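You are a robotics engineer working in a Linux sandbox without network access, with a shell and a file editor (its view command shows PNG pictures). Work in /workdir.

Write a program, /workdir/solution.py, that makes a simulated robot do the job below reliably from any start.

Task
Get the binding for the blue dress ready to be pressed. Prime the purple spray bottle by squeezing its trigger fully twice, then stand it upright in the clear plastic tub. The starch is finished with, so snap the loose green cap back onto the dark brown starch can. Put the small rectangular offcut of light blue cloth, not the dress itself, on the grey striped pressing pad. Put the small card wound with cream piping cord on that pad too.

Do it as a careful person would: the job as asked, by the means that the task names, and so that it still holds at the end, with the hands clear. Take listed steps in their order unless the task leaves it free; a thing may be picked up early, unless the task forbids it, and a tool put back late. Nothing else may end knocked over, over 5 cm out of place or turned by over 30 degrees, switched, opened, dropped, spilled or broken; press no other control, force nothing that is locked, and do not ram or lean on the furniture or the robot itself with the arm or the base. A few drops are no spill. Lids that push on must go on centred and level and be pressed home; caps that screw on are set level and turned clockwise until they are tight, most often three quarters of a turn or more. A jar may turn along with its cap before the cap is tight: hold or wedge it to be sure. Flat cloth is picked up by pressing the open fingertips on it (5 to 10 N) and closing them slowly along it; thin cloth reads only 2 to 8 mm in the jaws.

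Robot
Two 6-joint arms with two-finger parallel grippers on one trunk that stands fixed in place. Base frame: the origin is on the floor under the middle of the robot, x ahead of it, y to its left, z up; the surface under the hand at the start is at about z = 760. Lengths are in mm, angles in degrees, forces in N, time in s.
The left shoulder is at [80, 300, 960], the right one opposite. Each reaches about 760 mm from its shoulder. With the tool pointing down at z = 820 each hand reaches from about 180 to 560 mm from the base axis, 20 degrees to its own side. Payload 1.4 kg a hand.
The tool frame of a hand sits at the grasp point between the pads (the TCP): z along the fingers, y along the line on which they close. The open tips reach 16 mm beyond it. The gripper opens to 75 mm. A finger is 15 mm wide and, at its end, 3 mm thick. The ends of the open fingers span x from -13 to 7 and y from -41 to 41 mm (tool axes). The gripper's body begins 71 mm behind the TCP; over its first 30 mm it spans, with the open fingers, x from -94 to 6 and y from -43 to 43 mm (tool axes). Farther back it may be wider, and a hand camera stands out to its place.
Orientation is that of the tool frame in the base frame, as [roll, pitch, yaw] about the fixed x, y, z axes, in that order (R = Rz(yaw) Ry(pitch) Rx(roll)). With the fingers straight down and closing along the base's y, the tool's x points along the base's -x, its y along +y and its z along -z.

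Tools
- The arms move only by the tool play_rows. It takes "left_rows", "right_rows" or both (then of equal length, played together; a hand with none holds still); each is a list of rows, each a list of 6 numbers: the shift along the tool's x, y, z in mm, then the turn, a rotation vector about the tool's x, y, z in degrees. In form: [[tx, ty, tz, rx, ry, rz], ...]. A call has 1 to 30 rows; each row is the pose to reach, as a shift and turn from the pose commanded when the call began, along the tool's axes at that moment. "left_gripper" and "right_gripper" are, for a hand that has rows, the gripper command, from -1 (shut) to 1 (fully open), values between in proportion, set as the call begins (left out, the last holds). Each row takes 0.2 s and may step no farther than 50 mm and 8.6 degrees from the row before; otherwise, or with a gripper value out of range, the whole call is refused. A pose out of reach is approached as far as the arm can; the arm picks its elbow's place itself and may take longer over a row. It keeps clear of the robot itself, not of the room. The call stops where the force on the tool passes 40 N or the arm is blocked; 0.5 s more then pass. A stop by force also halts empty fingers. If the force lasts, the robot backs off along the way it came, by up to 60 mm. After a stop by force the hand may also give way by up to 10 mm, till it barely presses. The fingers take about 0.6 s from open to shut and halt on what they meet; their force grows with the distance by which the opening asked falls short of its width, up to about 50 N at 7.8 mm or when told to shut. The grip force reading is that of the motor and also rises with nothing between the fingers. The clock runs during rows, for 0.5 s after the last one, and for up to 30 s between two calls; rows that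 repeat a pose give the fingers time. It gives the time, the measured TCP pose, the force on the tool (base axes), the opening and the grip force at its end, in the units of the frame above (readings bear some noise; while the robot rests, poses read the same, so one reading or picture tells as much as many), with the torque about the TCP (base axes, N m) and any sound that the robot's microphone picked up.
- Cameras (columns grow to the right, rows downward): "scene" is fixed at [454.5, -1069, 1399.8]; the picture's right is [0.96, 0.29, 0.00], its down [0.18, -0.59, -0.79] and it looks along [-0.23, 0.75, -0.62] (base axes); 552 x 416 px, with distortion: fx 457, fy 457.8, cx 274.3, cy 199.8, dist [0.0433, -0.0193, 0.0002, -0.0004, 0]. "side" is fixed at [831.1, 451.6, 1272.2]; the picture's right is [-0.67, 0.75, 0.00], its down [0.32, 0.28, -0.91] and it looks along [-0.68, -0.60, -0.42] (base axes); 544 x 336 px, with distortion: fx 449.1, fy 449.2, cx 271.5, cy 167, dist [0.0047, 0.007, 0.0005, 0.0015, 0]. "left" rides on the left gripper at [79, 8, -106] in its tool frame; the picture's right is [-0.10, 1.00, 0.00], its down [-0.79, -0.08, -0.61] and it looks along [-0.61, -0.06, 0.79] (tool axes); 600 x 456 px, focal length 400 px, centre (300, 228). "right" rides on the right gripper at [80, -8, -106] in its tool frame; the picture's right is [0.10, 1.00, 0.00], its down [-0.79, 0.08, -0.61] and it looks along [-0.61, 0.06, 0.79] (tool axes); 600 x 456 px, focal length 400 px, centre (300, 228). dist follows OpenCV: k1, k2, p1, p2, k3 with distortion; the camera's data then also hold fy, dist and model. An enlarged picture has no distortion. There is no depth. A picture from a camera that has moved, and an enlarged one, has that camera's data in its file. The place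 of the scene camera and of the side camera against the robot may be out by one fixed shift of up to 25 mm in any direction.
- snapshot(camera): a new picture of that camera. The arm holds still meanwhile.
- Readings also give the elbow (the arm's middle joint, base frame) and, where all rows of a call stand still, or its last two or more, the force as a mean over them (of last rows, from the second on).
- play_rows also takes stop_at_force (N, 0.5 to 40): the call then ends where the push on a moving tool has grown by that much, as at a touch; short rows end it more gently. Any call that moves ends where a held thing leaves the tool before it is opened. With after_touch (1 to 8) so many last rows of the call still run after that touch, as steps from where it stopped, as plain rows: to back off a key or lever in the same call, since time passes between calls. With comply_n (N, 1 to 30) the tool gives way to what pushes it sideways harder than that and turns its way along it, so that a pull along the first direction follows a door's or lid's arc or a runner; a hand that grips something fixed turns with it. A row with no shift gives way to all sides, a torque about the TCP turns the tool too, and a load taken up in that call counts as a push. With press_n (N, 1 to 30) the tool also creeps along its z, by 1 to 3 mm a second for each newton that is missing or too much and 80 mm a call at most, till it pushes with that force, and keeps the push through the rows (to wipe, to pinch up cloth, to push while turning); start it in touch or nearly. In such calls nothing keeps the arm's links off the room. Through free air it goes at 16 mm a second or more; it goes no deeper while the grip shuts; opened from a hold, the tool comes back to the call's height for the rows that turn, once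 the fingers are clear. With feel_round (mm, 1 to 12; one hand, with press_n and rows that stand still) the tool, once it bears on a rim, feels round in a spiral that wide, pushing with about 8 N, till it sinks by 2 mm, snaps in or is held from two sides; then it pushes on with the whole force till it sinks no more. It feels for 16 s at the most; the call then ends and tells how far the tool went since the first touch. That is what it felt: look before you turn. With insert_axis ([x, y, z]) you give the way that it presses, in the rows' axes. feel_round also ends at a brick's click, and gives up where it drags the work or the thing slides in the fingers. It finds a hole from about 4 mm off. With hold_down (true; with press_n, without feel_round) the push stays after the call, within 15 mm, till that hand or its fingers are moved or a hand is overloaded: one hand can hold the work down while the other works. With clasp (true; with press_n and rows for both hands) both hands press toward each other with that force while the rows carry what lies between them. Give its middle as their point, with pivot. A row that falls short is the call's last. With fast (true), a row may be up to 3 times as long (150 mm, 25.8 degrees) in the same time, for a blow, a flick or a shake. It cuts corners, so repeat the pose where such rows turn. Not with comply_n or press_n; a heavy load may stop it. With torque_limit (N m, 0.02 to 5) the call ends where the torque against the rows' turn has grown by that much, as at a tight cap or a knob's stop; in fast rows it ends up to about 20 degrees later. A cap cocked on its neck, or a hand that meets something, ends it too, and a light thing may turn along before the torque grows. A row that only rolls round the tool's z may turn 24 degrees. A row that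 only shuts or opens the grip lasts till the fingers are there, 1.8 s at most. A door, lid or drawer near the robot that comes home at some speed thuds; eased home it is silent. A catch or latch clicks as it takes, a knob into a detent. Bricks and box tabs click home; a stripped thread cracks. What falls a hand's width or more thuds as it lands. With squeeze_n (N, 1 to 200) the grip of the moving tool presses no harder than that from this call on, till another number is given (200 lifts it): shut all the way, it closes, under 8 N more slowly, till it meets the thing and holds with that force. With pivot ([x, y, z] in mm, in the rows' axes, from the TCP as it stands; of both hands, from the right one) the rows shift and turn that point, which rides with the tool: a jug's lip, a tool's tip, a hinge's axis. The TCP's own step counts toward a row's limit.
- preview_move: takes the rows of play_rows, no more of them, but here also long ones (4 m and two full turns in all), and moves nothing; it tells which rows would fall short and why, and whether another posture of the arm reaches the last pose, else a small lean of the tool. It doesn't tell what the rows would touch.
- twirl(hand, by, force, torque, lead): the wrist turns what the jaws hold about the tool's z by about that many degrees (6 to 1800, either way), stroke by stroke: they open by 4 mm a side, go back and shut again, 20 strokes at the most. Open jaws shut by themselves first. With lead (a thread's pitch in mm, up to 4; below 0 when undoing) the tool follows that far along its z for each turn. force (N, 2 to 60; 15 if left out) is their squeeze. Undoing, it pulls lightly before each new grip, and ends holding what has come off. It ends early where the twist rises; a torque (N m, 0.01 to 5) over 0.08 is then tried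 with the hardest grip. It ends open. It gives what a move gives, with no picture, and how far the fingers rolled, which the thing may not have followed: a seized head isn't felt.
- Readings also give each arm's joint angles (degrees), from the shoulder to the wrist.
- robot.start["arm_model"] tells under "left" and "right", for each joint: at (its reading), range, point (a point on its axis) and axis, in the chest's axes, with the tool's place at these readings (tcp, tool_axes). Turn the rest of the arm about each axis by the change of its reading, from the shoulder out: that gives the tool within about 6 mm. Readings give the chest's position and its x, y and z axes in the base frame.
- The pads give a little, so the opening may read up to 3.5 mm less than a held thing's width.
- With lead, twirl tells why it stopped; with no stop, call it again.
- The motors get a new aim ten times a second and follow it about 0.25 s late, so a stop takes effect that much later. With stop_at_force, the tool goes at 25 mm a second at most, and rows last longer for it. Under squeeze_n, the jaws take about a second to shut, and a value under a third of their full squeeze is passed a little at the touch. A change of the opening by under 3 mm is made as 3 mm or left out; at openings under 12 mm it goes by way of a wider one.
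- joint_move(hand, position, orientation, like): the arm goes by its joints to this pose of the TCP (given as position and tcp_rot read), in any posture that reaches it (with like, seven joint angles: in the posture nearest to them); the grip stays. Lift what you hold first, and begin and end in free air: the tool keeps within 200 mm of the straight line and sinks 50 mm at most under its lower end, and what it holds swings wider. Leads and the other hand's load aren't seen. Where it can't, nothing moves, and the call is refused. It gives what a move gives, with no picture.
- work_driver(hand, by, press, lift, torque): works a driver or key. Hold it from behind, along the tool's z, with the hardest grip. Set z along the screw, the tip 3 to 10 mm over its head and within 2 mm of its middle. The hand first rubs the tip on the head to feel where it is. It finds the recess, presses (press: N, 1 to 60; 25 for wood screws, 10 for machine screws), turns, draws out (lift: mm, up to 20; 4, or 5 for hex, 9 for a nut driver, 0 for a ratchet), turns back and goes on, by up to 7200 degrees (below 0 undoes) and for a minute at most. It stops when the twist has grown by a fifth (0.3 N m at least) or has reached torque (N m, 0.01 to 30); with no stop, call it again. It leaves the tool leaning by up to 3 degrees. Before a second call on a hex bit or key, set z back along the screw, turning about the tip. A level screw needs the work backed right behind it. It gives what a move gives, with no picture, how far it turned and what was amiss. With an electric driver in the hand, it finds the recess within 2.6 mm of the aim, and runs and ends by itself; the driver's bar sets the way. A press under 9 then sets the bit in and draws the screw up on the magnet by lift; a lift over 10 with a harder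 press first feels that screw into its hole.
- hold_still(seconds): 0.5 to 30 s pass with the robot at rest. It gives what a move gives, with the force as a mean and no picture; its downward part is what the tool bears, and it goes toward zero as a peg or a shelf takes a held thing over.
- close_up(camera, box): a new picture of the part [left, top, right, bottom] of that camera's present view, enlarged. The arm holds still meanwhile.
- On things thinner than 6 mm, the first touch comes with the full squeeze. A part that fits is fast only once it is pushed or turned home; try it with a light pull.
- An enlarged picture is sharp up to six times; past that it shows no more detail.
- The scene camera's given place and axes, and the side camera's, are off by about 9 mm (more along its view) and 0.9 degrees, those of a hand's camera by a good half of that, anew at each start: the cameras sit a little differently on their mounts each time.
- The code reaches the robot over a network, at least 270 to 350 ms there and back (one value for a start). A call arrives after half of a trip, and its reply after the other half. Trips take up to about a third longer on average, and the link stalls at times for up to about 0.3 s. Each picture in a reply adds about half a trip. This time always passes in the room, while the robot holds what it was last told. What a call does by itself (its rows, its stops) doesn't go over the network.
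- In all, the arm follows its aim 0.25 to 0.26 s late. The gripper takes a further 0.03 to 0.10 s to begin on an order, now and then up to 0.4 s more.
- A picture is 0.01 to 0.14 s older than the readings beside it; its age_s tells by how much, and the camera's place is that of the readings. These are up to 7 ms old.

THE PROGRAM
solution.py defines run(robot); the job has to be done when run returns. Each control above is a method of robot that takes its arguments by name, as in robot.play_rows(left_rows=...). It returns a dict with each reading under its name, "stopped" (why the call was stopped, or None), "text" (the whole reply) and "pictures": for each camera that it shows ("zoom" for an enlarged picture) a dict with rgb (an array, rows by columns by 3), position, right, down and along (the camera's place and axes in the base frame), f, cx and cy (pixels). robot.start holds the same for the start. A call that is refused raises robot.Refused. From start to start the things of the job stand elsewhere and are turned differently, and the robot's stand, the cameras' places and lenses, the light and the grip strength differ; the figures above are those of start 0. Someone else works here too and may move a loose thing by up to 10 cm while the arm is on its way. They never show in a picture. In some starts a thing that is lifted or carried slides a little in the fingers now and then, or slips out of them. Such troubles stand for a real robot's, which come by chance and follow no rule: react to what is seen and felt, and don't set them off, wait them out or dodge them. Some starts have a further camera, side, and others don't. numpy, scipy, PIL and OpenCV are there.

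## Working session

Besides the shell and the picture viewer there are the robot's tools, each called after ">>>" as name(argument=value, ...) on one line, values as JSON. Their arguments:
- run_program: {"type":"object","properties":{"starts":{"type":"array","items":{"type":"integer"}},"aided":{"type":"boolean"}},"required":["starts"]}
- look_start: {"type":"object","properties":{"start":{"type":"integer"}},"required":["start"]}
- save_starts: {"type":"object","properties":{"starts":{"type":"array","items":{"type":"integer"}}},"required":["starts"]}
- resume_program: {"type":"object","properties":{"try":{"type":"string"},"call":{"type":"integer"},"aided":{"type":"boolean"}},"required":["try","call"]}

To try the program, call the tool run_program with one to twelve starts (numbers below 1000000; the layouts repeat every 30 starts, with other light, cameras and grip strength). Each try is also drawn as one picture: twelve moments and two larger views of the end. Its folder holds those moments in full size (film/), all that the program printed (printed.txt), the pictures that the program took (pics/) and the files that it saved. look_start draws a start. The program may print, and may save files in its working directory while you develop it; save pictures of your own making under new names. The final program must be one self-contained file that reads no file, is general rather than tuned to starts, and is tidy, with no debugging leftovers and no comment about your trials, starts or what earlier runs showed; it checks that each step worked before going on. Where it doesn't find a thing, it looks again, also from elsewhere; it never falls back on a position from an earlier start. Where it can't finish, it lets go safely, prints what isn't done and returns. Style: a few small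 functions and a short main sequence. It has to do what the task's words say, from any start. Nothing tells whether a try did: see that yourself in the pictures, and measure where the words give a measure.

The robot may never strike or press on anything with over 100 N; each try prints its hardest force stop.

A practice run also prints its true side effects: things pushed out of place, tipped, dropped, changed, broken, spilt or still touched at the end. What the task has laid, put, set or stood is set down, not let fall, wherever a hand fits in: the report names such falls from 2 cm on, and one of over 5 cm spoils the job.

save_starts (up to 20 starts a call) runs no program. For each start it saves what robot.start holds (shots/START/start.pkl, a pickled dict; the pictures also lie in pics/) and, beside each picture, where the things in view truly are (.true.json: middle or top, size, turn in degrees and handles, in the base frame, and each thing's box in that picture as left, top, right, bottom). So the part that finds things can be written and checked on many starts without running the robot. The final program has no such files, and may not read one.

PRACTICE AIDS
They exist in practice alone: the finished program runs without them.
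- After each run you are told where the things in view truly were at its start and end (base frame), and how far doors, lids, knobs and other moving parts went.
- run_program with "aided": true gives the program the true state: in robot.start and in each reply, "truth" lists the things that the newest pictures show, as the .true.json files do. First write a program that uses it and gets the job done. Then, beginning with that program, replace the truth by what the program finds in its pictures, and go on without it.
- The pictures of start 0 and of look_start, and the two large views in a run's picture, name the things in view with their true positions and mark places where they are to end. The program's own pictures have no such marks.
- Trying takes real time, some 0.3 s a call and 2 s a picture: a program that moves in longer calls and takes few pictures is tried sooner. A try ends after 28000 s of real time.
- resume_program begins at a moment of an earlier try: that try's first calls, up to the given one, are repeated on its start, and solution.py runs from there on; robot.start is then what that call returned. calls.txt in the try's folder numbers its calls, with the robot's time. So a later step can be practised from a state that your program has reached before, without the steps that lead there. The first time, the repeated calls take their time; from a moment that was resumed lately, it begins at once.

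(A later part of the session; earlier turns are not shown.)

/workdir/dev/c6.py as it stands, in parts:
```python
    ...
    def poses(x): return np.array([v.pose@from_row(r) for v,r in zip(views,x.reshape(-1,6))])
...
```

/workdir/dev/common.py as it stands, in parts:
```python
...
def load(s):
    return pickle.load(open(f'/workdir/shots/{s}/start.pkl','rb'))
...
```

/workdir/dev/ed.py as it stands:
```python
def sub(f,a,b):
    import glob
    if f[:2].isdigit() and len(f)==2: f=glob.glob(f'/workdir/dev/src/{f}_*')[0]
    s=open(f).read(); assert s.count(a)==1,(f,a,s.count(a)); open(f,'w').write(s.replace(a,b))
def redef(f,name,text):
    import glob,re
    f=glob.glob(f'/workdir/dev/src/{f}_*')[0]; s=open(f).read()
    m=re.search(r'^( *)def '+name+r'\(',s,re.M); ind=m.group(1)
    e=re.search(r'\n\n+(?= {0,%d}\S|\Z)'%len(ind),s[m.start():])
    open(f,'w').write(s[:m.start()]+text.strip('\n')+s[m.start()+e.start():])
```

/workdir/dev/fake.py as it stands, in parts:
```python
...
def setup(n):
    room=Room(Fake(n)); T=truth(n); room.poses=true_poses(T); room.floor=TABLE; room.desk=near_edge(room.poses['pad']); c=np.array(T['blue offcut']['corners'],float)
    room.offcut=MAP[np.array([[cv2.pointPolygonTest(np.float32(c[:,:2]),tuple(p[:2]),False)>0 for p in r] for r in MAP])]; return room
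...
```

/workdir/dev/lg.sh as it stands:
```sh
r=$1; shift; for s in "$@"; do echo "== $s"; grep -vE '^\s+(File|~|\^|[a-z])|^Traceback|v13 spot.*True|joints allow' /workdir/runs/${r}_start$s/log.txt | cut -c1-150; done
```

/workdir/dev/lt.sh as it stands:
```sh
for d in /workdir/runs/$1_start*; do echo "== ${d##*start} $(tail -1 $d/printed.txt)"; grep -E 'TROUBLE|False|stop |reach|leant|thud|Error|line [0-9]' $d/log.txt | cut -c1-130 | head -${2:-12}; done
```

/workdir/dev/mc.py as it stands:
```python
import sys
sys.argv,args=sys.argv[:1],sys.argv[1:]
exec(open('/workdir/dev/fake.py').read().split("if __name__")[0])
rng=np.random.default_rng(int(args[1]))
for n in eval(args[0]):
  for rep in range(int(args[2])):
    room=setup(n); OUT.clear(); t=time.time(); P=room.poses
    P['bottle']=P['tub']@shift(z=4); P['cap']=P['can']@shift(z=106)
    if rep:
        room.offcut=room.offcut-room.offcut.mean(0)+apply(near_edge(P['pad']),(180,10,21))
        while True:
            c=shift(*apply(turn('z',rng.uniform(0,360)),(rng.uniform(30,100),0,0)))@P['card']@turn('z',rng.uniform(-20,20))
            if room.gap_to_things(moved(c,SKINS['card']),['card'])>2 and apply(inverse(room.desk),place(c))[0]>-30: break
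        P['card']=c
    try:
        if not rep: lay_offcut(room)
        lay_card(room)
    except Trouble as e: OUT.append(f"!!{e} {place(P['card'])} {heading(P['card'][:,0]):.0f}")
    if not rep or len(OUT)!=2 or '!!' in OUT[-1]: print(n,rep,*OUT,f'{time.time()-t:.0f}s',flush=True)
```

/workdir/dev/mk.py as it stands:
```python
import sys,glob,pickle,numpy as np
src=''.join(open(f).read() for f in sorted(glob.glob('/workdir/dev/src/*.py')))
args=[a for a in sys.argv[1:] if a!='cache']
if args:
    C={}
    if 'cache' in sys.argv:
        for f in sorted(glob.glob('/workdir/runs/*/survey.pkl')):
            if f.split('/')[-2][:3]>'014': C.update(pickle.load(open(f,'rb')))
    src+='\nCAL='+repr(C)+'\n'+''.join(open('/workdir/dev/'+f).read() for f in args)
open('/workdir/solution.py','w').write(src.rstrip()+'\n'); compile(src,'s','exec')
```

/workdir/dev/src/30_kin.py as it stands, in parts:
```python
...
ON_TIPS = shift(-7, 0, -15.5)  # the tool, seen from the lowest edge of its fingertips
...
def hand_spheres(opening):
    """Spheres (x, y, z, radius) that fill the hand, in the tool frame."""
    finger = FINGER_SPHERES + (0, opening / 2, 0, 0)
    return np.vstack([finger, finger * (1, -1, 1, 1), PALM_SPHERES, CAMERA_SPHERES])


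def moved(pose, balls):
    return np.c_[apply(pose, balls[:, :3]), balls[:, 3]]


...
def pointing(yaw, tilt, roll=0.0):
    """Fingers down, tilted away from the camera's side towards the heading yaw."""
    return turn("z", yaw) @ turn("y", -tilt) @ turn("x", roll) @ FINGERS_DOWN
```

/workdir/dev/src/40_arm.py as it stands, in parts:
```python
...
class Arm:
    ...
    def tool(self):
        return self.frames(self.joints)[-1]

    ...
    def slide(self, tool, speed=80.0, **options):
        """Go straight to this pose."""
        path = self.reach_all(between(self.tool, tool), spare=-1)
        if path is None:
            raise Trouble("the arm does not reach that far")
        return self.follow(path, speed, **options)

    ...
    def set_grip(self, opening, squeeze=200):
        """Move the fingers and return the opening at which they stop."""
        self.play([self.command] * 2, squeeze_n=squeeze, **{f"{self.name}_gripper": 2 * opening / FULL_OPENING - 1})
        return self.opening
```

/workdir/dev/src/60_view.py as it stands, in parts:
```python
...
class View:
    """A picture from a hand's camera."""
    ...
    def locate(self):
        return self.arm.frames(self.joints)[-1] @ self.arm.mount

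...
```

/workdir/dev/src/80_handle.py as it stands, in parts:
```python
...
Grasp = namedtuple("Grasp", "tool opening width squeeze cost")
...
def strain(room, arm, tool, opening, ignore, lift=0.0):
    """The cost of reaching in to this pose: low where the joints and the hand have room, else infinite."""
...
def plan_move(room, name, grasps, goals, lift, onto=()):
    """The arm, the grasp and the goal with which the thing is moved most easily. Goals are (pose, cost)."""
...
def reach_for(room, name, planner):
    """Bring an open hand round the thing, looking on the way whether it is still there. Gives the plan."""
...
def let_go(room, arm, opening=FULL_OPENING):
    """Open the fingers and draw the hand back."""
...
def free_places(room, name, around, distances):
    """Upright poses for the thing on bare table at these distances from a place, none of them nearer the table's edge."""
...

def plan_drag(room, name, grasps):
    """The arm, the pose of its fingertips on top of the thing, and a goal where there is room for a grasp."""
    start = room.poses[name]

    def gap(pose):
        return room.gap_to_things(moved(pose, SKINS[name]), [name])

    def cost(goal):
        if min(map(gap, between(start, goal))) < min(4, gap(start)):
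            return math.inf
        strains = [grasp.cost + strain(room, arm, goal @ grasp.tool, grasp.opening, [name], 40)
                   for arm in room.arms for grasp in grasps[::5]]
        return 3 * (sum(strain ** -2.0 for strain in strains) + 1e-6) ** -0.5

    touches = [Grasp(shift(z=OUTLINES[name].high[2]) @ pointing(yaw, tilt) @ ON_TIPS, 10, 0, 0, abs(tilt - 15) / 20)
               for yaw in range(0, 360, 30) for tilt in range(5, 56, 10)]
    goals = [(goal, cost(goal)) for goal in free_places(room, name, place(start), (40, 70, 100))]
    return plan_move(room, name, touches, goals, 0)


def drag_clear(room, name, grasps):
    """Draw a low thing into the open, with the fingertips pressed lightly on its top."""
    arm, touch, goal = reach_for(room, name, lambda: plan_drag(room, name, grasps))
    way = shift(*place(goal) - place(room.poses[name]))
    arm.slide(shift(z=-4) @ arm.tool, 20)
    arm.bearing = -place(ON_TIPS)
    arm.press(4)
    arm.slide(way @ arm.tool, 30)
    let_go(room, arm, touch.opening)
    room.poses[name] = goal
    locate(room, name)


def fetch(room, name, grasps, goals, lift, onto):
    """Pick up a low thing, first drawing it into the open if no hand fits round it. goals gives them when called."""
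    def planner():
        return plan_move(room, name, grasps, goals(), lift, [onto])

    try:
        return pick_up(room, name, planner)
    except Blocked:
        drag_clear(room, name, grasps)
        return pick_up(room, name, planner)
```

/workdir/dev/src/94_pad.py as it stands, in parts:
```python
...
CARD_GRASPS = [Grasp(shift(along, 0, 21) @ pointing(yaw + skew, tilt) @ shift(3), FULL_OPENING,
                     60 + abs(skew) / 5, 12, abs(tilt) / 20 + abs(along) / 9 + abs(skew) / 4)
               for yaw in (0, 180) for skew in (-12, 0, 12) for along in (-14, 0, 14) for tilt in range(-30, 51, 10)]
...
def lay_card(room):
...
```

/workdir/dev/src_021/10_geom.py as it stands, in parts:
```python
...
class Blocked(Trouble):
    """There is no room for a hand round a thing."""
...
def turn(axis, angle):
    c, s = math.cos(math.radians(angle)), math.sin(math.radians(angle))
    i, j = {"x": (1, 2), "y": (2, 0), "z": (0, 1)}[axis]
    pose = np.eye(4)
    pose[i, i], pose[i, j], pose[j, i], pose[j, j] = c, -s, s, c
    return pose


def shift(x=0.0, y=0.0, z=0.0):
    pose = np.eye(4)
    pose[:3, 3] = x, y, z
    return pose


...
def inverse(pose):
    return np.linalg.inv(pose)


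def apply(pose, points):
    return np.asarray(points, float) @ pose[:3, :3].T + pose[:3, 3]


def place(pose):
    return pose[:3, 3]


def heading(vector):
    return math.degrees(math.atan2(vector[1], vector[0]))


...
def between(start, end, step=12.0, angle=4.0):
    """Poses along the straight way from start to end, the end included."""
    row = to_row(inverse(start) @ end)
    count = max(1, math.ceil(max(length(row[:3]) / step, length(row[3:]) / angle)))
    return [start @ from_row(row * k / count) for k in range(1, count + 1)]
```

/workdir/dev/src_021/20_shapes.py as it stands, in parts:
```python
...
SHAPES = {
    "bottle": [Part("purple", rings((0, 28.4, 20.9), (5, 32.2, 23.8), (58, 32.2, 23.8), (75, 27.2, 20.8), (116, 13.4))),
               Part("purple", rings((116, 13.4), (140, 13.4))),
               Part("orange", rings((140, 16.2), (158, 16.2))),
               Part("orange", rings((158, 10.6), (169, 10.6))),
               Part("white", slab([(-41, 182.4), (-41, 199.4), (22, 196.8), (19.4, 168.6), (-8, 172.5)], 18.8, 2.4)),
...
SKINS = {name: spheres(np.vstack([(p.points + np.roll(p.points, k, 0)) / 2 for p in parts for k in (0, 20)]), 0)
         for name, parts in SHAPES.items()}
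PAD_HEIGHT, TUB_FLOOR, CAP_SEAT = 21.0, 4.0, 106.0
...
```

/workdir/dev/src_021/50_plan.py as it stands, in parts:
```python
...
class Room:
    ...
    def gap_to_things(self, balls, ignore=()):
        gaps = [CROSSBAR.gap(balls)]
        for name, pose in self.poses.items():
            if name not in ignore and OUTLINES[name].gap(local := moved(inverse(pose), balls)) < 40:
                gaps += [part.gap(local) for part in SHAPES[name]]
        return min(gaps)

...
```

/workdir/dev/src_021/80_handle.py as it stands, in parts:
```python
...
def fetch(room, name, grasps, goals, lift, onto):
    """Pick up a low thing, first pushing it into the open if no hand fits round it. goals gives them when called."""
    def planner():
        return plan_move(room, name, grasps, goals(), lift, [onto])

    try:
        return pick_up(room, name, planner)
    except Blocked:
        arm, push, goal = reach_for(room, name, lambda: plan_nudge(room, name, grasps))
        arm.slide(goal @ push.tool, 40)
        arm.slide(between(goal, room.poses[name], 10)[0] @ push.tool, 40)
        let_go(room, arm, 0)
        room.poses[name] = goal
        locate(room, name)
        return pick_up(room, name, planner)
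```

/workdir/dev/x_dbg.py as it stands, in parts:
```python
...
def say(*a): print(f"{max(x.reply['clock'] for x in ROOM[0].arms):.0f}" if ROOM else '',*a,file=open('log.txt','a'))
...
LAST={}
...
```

>>> run_program(starts=[147,142,146])

```text
start 147: the program ran to its end; ended at 116 s after 61 calls; force stops 0; side effects: none; picture: runs/022_start147/film.png
truly, at the start (base frame, mm): small spray bottle middle [511.0, 36.0, 861.0], turned -5.0 degrees; small spray bottle trigger middle [481.0, 38.0, 918.0], turned to -0.0 degrees (shut 0.0, open 20.0); notions tub top [460.0, 230.0, 764.0], turned -4.0 degrees; starch can middle [394.0, -53.0, 823.0], turned -91.0 degrees; blue offcut middle [655.0, -104.0, 761.0], its own corners [[568.0, -164.0, 761.0], [735.0, -159.0, 767.0], [741.0, -54.0, 760.0], [574.0, -57.0, 760.0]], 100% lying open; pressing pad top [533.0, -310.0, 781.0], turned 0.0 degrees; card of piping cord middle [486.0, -34.0, 775.0], turned 180.0 degrees; spray button middle [394.0, -53.0, 891.0], slid to -0.0 (shut 0.0, open 2.0); starch can cap middle [390.0, 90.0, 777.0], turned -90.0 degrees; notions tub middle [460.0, 230.0, 785.0], turned 0.0 degrees; pressing pad middle [533.0, -310.0, 772.0], turned 0.0 degrees
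truly, at the end (base frame, mm): small spray bottle middle [511.0, 36.0, 861.0], turned -5.0 degrees; small spray bottle trigger middle [481.0, 38.0, 918.0], turned to -0.0 degrees (shut 0.0, open 20.0); notions tub top [460.0, 230.0, 764.0], turned -4.0 degrees; starch can middle [394.0, -53.0, 823.0], turned -91.0 degrees; blue offcut middle [655.0, -104.0, 761.0], its own corners [[568.0, -164.0, 761.0], [735.0, -159.0, 767.0], [741.0, -54.0, 760.0], [574.0, -57.0, 760.0]], 100% lying open; pressing pad top [533.0, -310.0, 781.0], turned 0.0 degrees; card of piping cord middle [486.0, -29.0, 775.0], turned -179.0 degrees; notions tub middle [460.0, 230.0, 785.0], turned 0.0 degrees; starch can cap middle [393.0, 108.0, 777.0], turned -90.0 degrees; spray button middle [394.0, -53.0, 891.0], slid to -0.0 (shut 0.0, open 2.0); marker pen middle [400.0, 550.0, 769.0], turned -90.0 degrees; pressing pad middle [533.0, -310.0, 772.0], turned 0.0 degrees
truly, parts that move: small spray bottle trigger turns from 0 (shut) to 20 (open) degrees: -0 at the start, -0 to -0 on the way, -0 at the end; spray button slides from 0 (shut) to 2 (open) mm: -0 at the start, -0 to -0 on the way, -0 at the end; top desk pedestal drawer slides from 0 (shut) to 455 (open) mm: 0 at the start, 0 to 0 on the way, 0 at the end

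start 142: the program ran to its end; ended at 116 s after 60 calls; force stops 0; side effects: none; picture: runs/022_start142/film.png
truly, at the start (base frame, mm): small spray bottle middle [457.0, 151.0, 861.0], turned 135.0 degrees; small spray bottle trigger middle [478.0, 130.0, 918.0], turned to -0.0 degrees (shut 0.0, open 20.0); notions tub top [410.0, 280.0, 764.0], turned -4.0 degrees; starch can middle [379.0, 3.0, 823.0], turned -95.0 degrees; blue offcut middle [605.0, -54.0, 761.0], its own corners [[518.0, -113.0, 761.0], [685.0, -109.0, 767.0], [691.0, -4.0, 760.0], [524.0, -7.0, 760.0]], 100% lying open; pressing pad top [483.0, -260.0, 781.0], turned 0.0 degrees; card of piping cord middle [461.0, -30.0, 775.0], turned 97.0 degrees; spray button middle [379.0, 3.0, 891.0], slid to -0.0 (shut 0.0, open 2.0); marker pen middle [350.0, 600.0, 769.0], turned -90.0 degrees; starch can cap middle [340.0, 140.0, 777.0], turned -90.0 degrees; notions tub middle [410.0, 280.0, 785.0], turned 0.0 degrees; pressing pad middle [483.0, -260.0, 772.0], turned 0.0 degrees
truly, at the end (base frame, mm): small spray bottle middle [457.0, 151.0, 861.0], turned 135.0 degrees; small spray bottle trigger middle [478.0, 130.0, 918.0], turned to -0.0 degrees (shut 0.0, open 20.0); starch can middle [379.0, 3.0, 823.0], turned -95.0 degrees; blue offcut middle [605.0, -54.0, 761.0], its own corners [[518.0, -113.0, 761.0], [685.0, -109.0, 767.0], [691.0, -4.0, 760.0], [524.0, -7.0, 760.0]], 100% lying open; pressing pad top [483.0, -260.0, 781.0], turned 0.0 degrees; card of piping cord middle [447.0, -37.0, 775.0], turned 92.0 degrees; spray button middle [379.0, 3.0, 891.0], slid to -0.0 (shut 0.0, open 2.0); starch can cap middle [345.0, 111.0, 777.0], turned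 -90.0 degrees; notions tub middle [410.0, 280.0, 785.0], turned 0.0 degrees; pressing pad middle [483.0, -260.0, 772.0], turned 0.0 degrees
truly, parts that move: small spray bottle trigger turns from 0 (shut) to 20 (open) degrees: -0 at the start, -0 to -0 on the way, -0 at the end; spray button slides from 0 (shut) to 2 (open) mm: -0 at the start, -0 to -0 on the way, -0 at the end; top desk pedestal drawer slides from 0 (shut) to 455 (open) mm: 0 at the start, 0 to 0 on the way, 0 at the end; bobbin cover slides from 0 (shut) to 38 (open) mm: 0 at the start, 0 to 0 on the way, 0 at the end; middle desk pedestal drawer slides from 0 (shut) to 455 (open) mm: 0 at the start, 0 to 0 on the way, 0 at the end

start 146: the program ran to its end; ended at 122 s after 63 calls; force stops 0; side effects: none; picture: runs/022_start146/film.png
truly, at the start (base frame, mm): small spray bottle middle [461.0, -63.0, 861.0], turned 114.0 degrees; small spray bottle trigger middle [473.0, -90.0, 918.0], turned to -0.0 degrees (shut 0.0, open 20.0); notions tub top [410.0, 180.0, 764.0], turned -4.0 degrees; starch can middle [303.0, -69.0, 823.0], turned 104.0 degrees; blue offcut middle [605.0, -154.0, 761.0], its own corners [[518.0, -214.0, 761.0], [685.0, -208.0, 767.0], [691.0, -104.0, 760.0], [524.0, -107.0, 760.0]], 100% lying open; pressing pad top [483.0, -360.0, 781.0], turned 0.0 degrees; card of piping cord middle [410.0, -180.0, 775.0], turned -90.0 degrees; spray button middle [303.0, -69.0, 891.0], slid to -0.0 (shut 0.0, open 2.0); starch can cap middle [340.0, 40.0, 777.0], turned -90.0 degrees; notions tub middle [410.0, 180.0, 785.0], turned 0.0 degrees; pressing pad middle [483.0, -360.0, 772.0], turned 0.0 degrees
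truly, at the end (base frame, mm): small spray bottle middle [461.0, -63.0, 861.0], turned 114.0 degrees; small spray bottle trigger middle [473.0, -90.0, 918.0], turned to -0.0 degrees (shut 0.0, open 20.0); notions tub top [410.0, 180.0, 764.0], turned -4.0 degrees; starch can middle [303.0, -69.0, 823.0], turned 104.0 degrees; blue offcut middle [605.0, -154.0, 761.0], its own corners [[518.0, -214.0, 761.0], [685.0, -208.0, 767.0], [691.0, -104.0, 760.0], [524.0, -107.0, 760.0]], 100% lying open; pressing pad top [483.0, -360.0, 781.0], turned 0.0 degrees; card of piping cord middle [407.0, -177.0, 775.0], turned -90.0 degrees; spray button middle [303.0, -69.0, 891.0], slid to -0.0 (shut 0.0, open 2.0); starch can cap middle [340.0, 63.0, 777.0], turned -89.0 degrees; notions tub middle [410.0, 180.0, 785.0], turned 0.0 degrees; pressing pad middle [483.0, -360.0, 772.0], turned 0.0 degrees
truly, parts that move: small spray bottle trigger turns from 0 (shut) to 20 (open) degrees: -0 at the start, -0 to -0 on the way, -0 at the end; spray button slides from 0 (shut) to 2 (open) mm: -0 at the start, -0 to -0 on the way, -0 at the end; top desk pedestal drawer slides from 0 (shut) to 455 (open) mm: 0 at the start, 0 to 0 on the way, 0 at the end
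```

```bash
cd /workdir/dev && bash lg.sh 022 147 142 146
```

```text
== 147
0 before [486.  -40.6 760. ] y-0 l0.0
0 plan card right tilt 45 [ 22.  44.  -1. -67. -42. -64.] [ 486.  -110.6  760. ] y-0 l0.0
11 v0 glance right card True [484.8 -38.8 758. ] y-1 l0.1 0.59
16 v1 glance right card True [486.3 -37.1 757.7] y-2 l0.0 0.71
24   press 4  [0.4 0.2 4.3] 9.7
41 v3 spot card 2 True 0.73 [486.2 -38.1 760. ] y-0 l0.0
41 before [486.2 -38.1 760. ] y-0 l0.0
41 plan card right tilt 45 [ 23.  44.  -2. -67. -42. -63.] [ 486.2 -108.1  760. ] y-0 l0.0
48 v4 glance right card True [486.3 -37.9 758. ] y-1 l0.1 0.63
53 v5 glance right card True [486.1 -34.1 757.7] y-1 l0.0 0.66
60   press 4  [3.3 1.2 3.5] 10.0
77 v7 spot card 2 True 0.72 [486.1 -35.8 760. ] y0 l0.0
77 before [391.6  85.2 760. ] y0 l0.0
77 plan cap left tilt 25 [-32.  27.  23. -73.  -0.  -1.] [391.6 125.2 760. ] y0 l0.0
89 v8 glance left cap True [386.6  88.6 760.7] y-0 l0.0 0.79
94 v9 glance left cap True [386.3  89.8 760.7] y-0 l0.0 0.8
98   press 4  [ 0.1 -1.6  2.3] 9.7
115 v11 spot cap 2 True 0.79 [393.2 105.3 760. ] y0 l0.0
115 end; cpu 6
== 142
0 before [452.9 -30.3 760. ] y97 l0.0
0 plan card right tilt 15 [ 34.  51. -20. -45.   5.  26.] [487.5 -50.3 760. ] y97 l0.0
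10 v0 glance right card True [453.6 -30.2 759.1] y97 l0.1 0.65
15 v1 glance right card True [455.1 -30.  758.8] y96 l0.1 0.65
21   press 4  [1.  0.3 3.8] 10.3
39 v3 spot card 2 True 0.68 [445.2 -33.3 760. ] y93 l0.0
39 before [445.2 -33.3 760. ] y93 l0.0
39 plan card right tilt 15 [ 34.  49. -17. -46.   6.  29.] [505.8 -68.3 760. ] y93 l0.0
48 v4 glance right card True [445.3 -33.9 759.3] y93 l0.0 0.62
53 v5 glance right card True [447.1 -34.3 758.6] y93 l0.1 0.67
60   press 4  [-3.2 -3.   2.8] 10.1
79 v7 spot card 2 True 0.67 [438.3 -36.1 760. ] y92 l0.0
79 before [334.  139.7 760. ] y0 l0.0
79 plan cap left tilt 35 [-24.   7.  53. -91.  20.  29.] [334.   99.7 760. ] y0 l0.0
91 v8 glance left cap True [336.7 138.4 759. ] y-0 l0.0 0.78
96 v9 glance left cap True [337.1 137.2 757. ] y-0 l0.1 0.78
99   press 4  [ 0.4 -0.4  5.5] 10.1
116 v11 spot cap 2 True 0.72 [338.1 110.7 760. ] y0 l0.0
116 end; cpu 7
== 146
0 before [ 415.  -174.4  760. ] y90 l0.0
0 plan card right tilt 25 [ 19.  24.  29. -75.  -3. -16.] [ 380.3 -154.4  760. ] y90 l0.0
10 v0 glance right card True [ 411.9 -178.2  759.5] y89 l0.0 0.63
15 v1 glance right card True [ 414.4 -175.4  757.6] y94 l0.1 0.6
21   press 4  [ 0.9 -0.6  3.6] 10.1
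37 v3 spot card 2 True 0.7 [ 415.2 -174.   760. ] y90 l0.0
37 before [ 415.2 -174.   760. ] y90 l0.0
37 plan card right tilt 25 [ 19.  24.  29. -74.  -3. -16.] [ 380.6 -154.   760. ] y90 l0.0
45 v4 glance right card True [ 410.5 -177.4  759.6] y88 l0.0 0.66
50 v5 glance right card True [ 413.9 -172.5  758. ] y91 l0.0 0.61
56   press 4  [ 0.1 -1.   5.5] 10.1
73 v7 spot card 2 True 0.7 [ 413.  -172.2  760. ] y90 l0.0
73 before [343.8  45.2 760. ] y0 l0.0
73 plan cap right tilt 15 [ 51.  44.  -8. -47.   7.  15.] [343.8  85.2 760. ] y0 l0.0
81 v8 glance right cap True [342.8  43.1 760.7] y0 l0.0 0.77
86 v9 glance right cap True [342.7  43.7 761.7] y0 l0.0 0.78
95   press 4  [0.6 0.8 3. ] 10.1
121 v11 spot cap 2 True 0.76 [344.7  67.1 760. ] y0 l0.0
121 end; cpu 7
```

```bash
cd /workdir/dev && cat > x_t.py <<'E'
def trial(room):
    for h in (26,23,20,17):
        gs=[Grasp(shift(0,0,h)@pointing(yaw,tilt)@ON_TIPS,75,60,8,abs(tilt-10)/5) for yaw in (0,180) for tilt in range(0,51,10)]
        try:
            arm,g,_=reach_for(room,'card',lambda:plan_move(room,'card',gs,[(room.poses['card'],0)],0))
            say('h',h,'tip',place(arm.tool@inverse(ON_TIPS))[2]-LAST['fit'][0][2,3]); arm.set_grip(0,8); say('tip',place(arm.tool@inverse(ON_TIPS))[2]-LAST['fit'][0][2,3]); arm.slide(shift(z=10)@arm.tool,30); say('up',arm.opening); View(room,arm); arm.slide(shift(z=-10)@arm.tool,30); let_go(room,arm)
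        except Trouble as e: say('T',e)
E
python mk.py cache x_dbg.py x_t.py
```

```text
(no output)
```

>>> run_program(starts=[148,149])

```text
start 148: the program ran to its end; ended at 100 s after 63 calls; force stops 0; side effects: none; picture: runs/023_start148/film.png
truly, at the start (base frame, mm): small spray bottle middle [471.0, 132.0, 861.0], turned -18.0 degrees; small spray bottle trigger middle [443.0, 141.0, 918.0], turned to -0.0 degrees (shut 0.0, open 20.0); starch can middle [305.0, 54.0, 823.0], turned 17.0 degrees; blue offcut middle [605.0, -54.0, 761.0], its own corners [[518.0, -114.0, 761.0], [685.0, -109.0, 767.0], [691.0, -4.0, 760.0], [524.0, -7.0, 760.0]], 100% lying open; pressing pad top [483.0, -260.0, 781.0], turned 0.0 degrees; card of piping cord middle [453.0, -58.0, 775.0], turned 95.0 degrees; spray button middle [305.0, 54.0, 891.0], slid to -0.0 (shut 0.0, open 2.0); starch can cap middle [340.0, 140.0, 777.0], turned -90.0 degrees; notions tub middle [410.0, 280.0, 785.0], turned 0.0 degrees; pressing pad middle [483.0, -260.0, 772.0], turned 0.0 degrees
truly, at the end (base frame, mm): small spray bottle middle [471.0, 132.0, 861.0], turned -18.0 degrees; small spray bottle trigger middle [443.0, 141.0, 918.0], turned to -0.0 degrees (shut 0.0, open 20.0); notions tub top [410.0, 280.0, 764.0], turned -4.0 degrees; starch can middle [305.0, 54.0, 823.0], turned 17.0 degrees; blue offcut middle [605.0, -54.0, 761.0], its own corners [[518.0, -114.0, 761.0], [685.0, -109.0, 767.0], [691.0, -4.0, 760.0], [524.0, -7.0, 760.0]], 100% lying open; pressing pad top [483.0, -260.0, 781.0], turned 0.0 degrees; card of piping cord middle [449.0, -62.0, 775.0], turned 95.0 degrees; spray button middle [305.0, 54.0, 891.0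], slid to -0.0 (shut 0.0, open 2.0); pressing pad middle [483.0, -260.0, 772.0], turned 0.0 degrees; starch can cap middle [340.0, 140.0, 777.0], turned -90.0 degrees; notions tub middle [410.0, 280.0, 785.0], turned 0.0 degrees; top desk pedestal drawer middle [573.0, -40.0, 503.0], slid to 0.0 (shut 0.0, open 455.0); sewing machine plug middle [650.0, -450.0, 809.0], turned -90.0 degrees; marker pen middle [350.0, 600.0, 769.0], turned -90.0 degrees
truly, parts that move: small spray bottle trigger turns from 0 (shut) to 20 (open) degrees: -0 at the start, -0 to -0 on the way, -0 at the end; spray button slides from 0 (shut) to 2 (open) mm: -0 at the start, -0 to -0 on the way, -0 at the end; top desk pedestal drawer slides from 0 (shut) to 455 (open) mm: 0 at the start, 0 to 0 on the way, 0 at the end

start 149: the program ran to its end; ended at 96 s after 61 calls; force stops 0; side effects: none; picture: runs/023_start149/film.png
truly, at the start (base frame, mm): small spray bottle middle [424.0, 37.0, 861.0], turned 27.0 degrees; small spray bottle trigger middle [397.0, 23.0, 918.0], turned to -0.0 degrees (shut 0.0, open 20.0); notions tub top [360.0, 230.0, 764.0], turned -4.0 degrees; starch can middle [281.0, -98.0, 823.0], turned -162.0 degrees; blue offcut middle [555.0, -104.0, 761.0], its own corners [[468.0, -164.0, 761.0], [635.0, -159.0, 767.0], [641.0, -54.0, 760.0], [474.0, -57.0, 760.0]], 100% lying open; pressing pad top [433.0, -310.0, 781.0], turned 0.0 degrees; card of piping cord middle [420.0, -99.0, 775.0], turned 141.0 degrees; spray button middle [281.0, -98.0, 891.0], slid to -0.0 (shut 0.0, open 2.0); starch can cap middle [290.0, 90.0, 777.0], turned -90.0 degrees; notions tub middle [360.0, 230.0, 785.0], turned 0.0 degrees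; pressing pad middle [433.0, -310.0, 772.0], turned 0.0 degrees
truly, at the end (base frame, mm): small spray bottle middle [424.0, 37.0, 861.0], turned 27.0 degrees; small spray bottle trigger middle [397.0, 23.0, 918.0], turned to -0.0 degrees (shut 0.0, open 20.0); notions tub top [360.0, 230.0, 764.0], turned -4.0 degrees; starch can middle [281.0, -98.0, 823.0], turned -162.0 degrees; blue offcut middle [555.0, -104.0, 761.0], its own corners [[468.0, -164.0, 761.0], [635.0, -159.0, 767.0], [641.0, -54.0, 760.0], [474.0, -57.0, 760.0]], 100% lying open; pressing pad top [433.0, -310.0, 781.0], turned 0.0 degrees; card of piping cord middle [408.0, -111.0, 775.0], turned 141.0 degrees; spray button middle [281.0, -98.0, 891.0], slid to -0.0 (shut 0.0, open 2.0); pressing pad middle [433.0, -310.0, 772.0], turned 0.0 degrees; starch can cap middle [290.0, 90.0, 777.0], turned -90.0 degrees; notions tub middle [360.0, 230.0, 785.0], turned 0.0 degrees; marker pen middle [300.0, 550.0, 769.0], turned -90.0 degrees; sewing machine plug middle [600.0, -500.0, 809.0], turned -90.0 degrees
truly, parts that move: small spray bottle trigger turns from 0 (shut) to 20 (open) degrees: -0 at the start, -0 to -0 on the way, -0 at the end; spray button slides from 0 (shut) to 2 (open) mm: -0 at the start, -0 to -0 on the way, -0 at the end
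```

```bash
cd /workdir/dev && bash lg.sh 023 148 149 | grep -v glance
```

```text
== 148
0 plan card right tilt 10 [ 34.  49. -17. -39. -10. -62.] [441.9 -57.2 760. ] y95 l0.0
19 h 26 tip 26.132073942745706
22   grip 46.8 9.6
22 tip 26.039277154214687
24   stop right stopped in row 4 (right hand): the held thing left the tool; the commanded pose is now the measured one
24 up 30.6
31 plan card right tilt 10 [ 34.  50. -18. -39. -10. -62.] [443.3 -53.6 760. ] y95 l0.0
44 h 23 tip 23.33708612314524
47   grip 50.9 7.9
47 tip 24.529552485268027
49   stop right stopped in row 4 (right hand): the held thing left the tool; the commanded pose is now the measured one
49 up 34.0
56 plan card right tilt 10 [ 35.  50. -16. -40. -10. -62.] [439.5 -53.7 760. ] y96 l0.0
68 h 20 tip 20.49358802360007
70   grip 59.1 10.6
70 tip 20.11527842920316
72 up 59.1
78 plan card right tilt 10 [ 35.  49. -15. -41. -10. -62.] [437.9 -54.1 760. ] y96 l0.0
89 h 17 tip 17.577362002477003
92   grip 59.2 10.6
92 tip 17.670806420305667
93 up 59.2
100 end; cpu 2
== 149
0 plan card right tilt 10 [ 26.  40.   1. -45.   8.  69.] [ 427.7 -104.   760. ] y142 l0.0
17 h 26 tip 26.081551228984267
20   grip 46.8 8.4
20 tip 26.058206610349885
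23   stop right stopped in row 4 (right hand): the held thing left the tool; the commanded pose is now the measured one
23 up 17.2
29 plan card right tilt 10 [ 26.  40.   2. -46.   8.  69.] [ 427.1 -107.7  760. ] y141 l0.0
41 h 23 tip 23.060548823161184
44   grip 56.2 3.3
44 tip 22.10314427710921
46   stop right stopped in row 4 (right hand): the held thing left the tool; the commanded pose is now the measured one
46 up 45.2
52 plan card right tilt 10 [ 26.  39.   3. -47.   8.  69.] [ 425.1 -110.5  760. ] y141 l0.0
64 h 20 tip 21.05173876843037
67   grip 59.0 11.9
67 tip 19.775997388359997
68 up 59.0
75 plan card right tilt 20 [ 30.  35.  11. -54.  18.  73.] [ 420.  -116.2  760. ] y141 l0.0
86 h 17 tip 17.5166382225475
88   grip 59.0 12.0
88 tip 16.731966405131857
90 up 59.0
96 end; cpu 3
```

```bash
cd /workdir/dev && cat > e2.py <<'E'
from ed import *
redef('80','plan_drag','''
def plan_push(room, name, grasps):
    """The arm, the shut fingers' pose and the goal for a push that makes room for a grasp."""
    start = room.poses[name]

    def gap(pose):
        return room.gap_to_things(moved(pose, SKINS[name]), [name])

    def ease(goal):
        return sum((grasp.cost + strain(room, arm, goal @ grasp.tool, grasp.opening, [name], 40)) ** -2.0
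                   for arm in room.arms for grasp in grasps[::5])

    goals = [goal for goal in free_places(room, name, place(start), (50, 80))
             if min(map(gap, between(start, goal))) >= min(4, gap(start))]
    for goal in sorted(goals, key=ease, reverse=True):
        behind = shift(*place(start)) @ turn("z", heading(place(goal) - place(start)))
        back = apply(inverse(behind) @ start, SKINS[name][:, :3])[:, 0].min()
        pushes = [Grasp(inverse(start) @ behind @ shift(back - 13, 0, z) @ pointing(yaw, tilt, roll) @ ON_TIPS, 0, 0, 0, z / 2)
                  for z in (9, PAD_HEIGHT + 6) for yaw in range(0, 360, 30) for tilt in (0, 20, 40) for roll in (-20, 0, 20)]
        pushes = [push for push in pushes if SHAPES[name][0].gap(moved(push.tool, hand_spheres(0))) > 3]
        with contextlib.suppress(Blocked):
            return plan_move(room, name, pushes, [(shift(*15 * behind[:3, 0]) @ goal, 0)], 0)
    raise Blocked(f"no hand can move the {name} from where it is")
''')
redef('80','drag_clear','''
def push_clear(room, name, grasps):
    """Push a low thing into the open with the fingertips."""
    arm, push, goal = reach_for(room, name, lambda: plan_push(room, name, grasps))
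    start = room.poses[name]
    for pose in (start, goal, between(goal, start, 10)[0]):
        arm.slide(shift(z=-4) @ pose @ push.tool, 40)
    let_go(room, arm, 0)
    room.poses[name] = goal
    locate(room, name)
''')
sub('80','drag_clear(room, name, grasps)\n        return','push_clear(room, name, grasps)\n        return')
sub('80','first drawing it into','first pushing it into')
E
python e2.py; cat > u5.py <<'E'
import sys
sys.argv=sys.argv[:1]
exec(open('/workdir/dev/fake.py').read().split("if __name__")[0])
room=setup(27); x=pickle.load(open('/workdir/runs/021_start147/views.pkl','rb'))[47]; room.poses=x['poses']; room.offcut=x['offcut']
t=time.time(); a,p,g=plan_push(room,'card',CARD_GRASPS); print(a.name,place(room.poses['card']@p.tool@inverse(ON_TIPS)),place(room.poses['card']),place(g),time.time()-t)
lay_card(room); print(OUT)
E
python u5.py; (python mc.py "range(0,15)" 1 9 > mc1.txt &  python mc.py "range(15,30)" 1 9 > mc2.txt; wait); cat mc1.txt mc2.txt | awk '$2!=0'
```

```text
right [ 425. -161.  787.] [ 473. -134.  760.] [ 529. -101.  760.] 0.6666738986968994
['carR40/g14/f40', 'carR10/g13/f23', 'h38']
0 2 carR0/g8/f36 carR0/g40/f47 h39 2s
0 4 !!no hand can move the card from where it is [ 209. -324.  760.] 121 3s
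0 5 carR0/g7/f34 carR20/g27/f45 h105 5s
1 6 carR44/g15/f36 carR20/g20/f17 h73 5s
1 8 carL20/g31/f36 carL30/g35/f65 h88 4s
7 1 carR20/g12/f44 carR0/g26/f33 h37 3s
10 7 carL28/g9/f61 carL40/g25/f55 h105 5s
12 2 carR20/g9/f48 carR10/g40/f33 h70 3s
12 5 carR20/g23/f46 carR20/g38/f41 h78 4s
14 1 carL20/g16/f62 carR41/g27/f35 h37 3s
14 3 carL0/g9/f20 carL40/g16/f66 h113 4s
14 6 carL20/g16/f25 carR40/g13/f28 h105 7s
17 2 carR44/g13/f65 carL30/g28/f56 h81 3s
17 4 carR41/g29/f20 carR30/g9/f49 h37 2s
17 6 carL40/g24/f43 carR30/g20/f30 h38 2s
18 7 carR28/g0/f25 carR10/g29/f43 h37 2s
19 3 carR28/g33/f44 carR10/g40/f46 h37 3s
22 6 carL20/g-1/f48 carL30/g36/f44 h93 4s
23 8 carR20/g12/f47 carR10/g39/f45 h37 3s
27 1 carR20/g24/f42 carR30/g36/f21 h90 4s
27 2 carR40/g25/f63 carR41/g34/f36 h104 5s
27 7 carR40/g26/f45 carR41/g34/f38 h112 5s
```

```bash
cd /workdir/dev && sed -i 's/head -${2:-12}/grep -v "tub False" | uniq -f1 | head -${2:-12}/' lt.sh && python mk.py x_dbg.py
```

```text
(no output)
```

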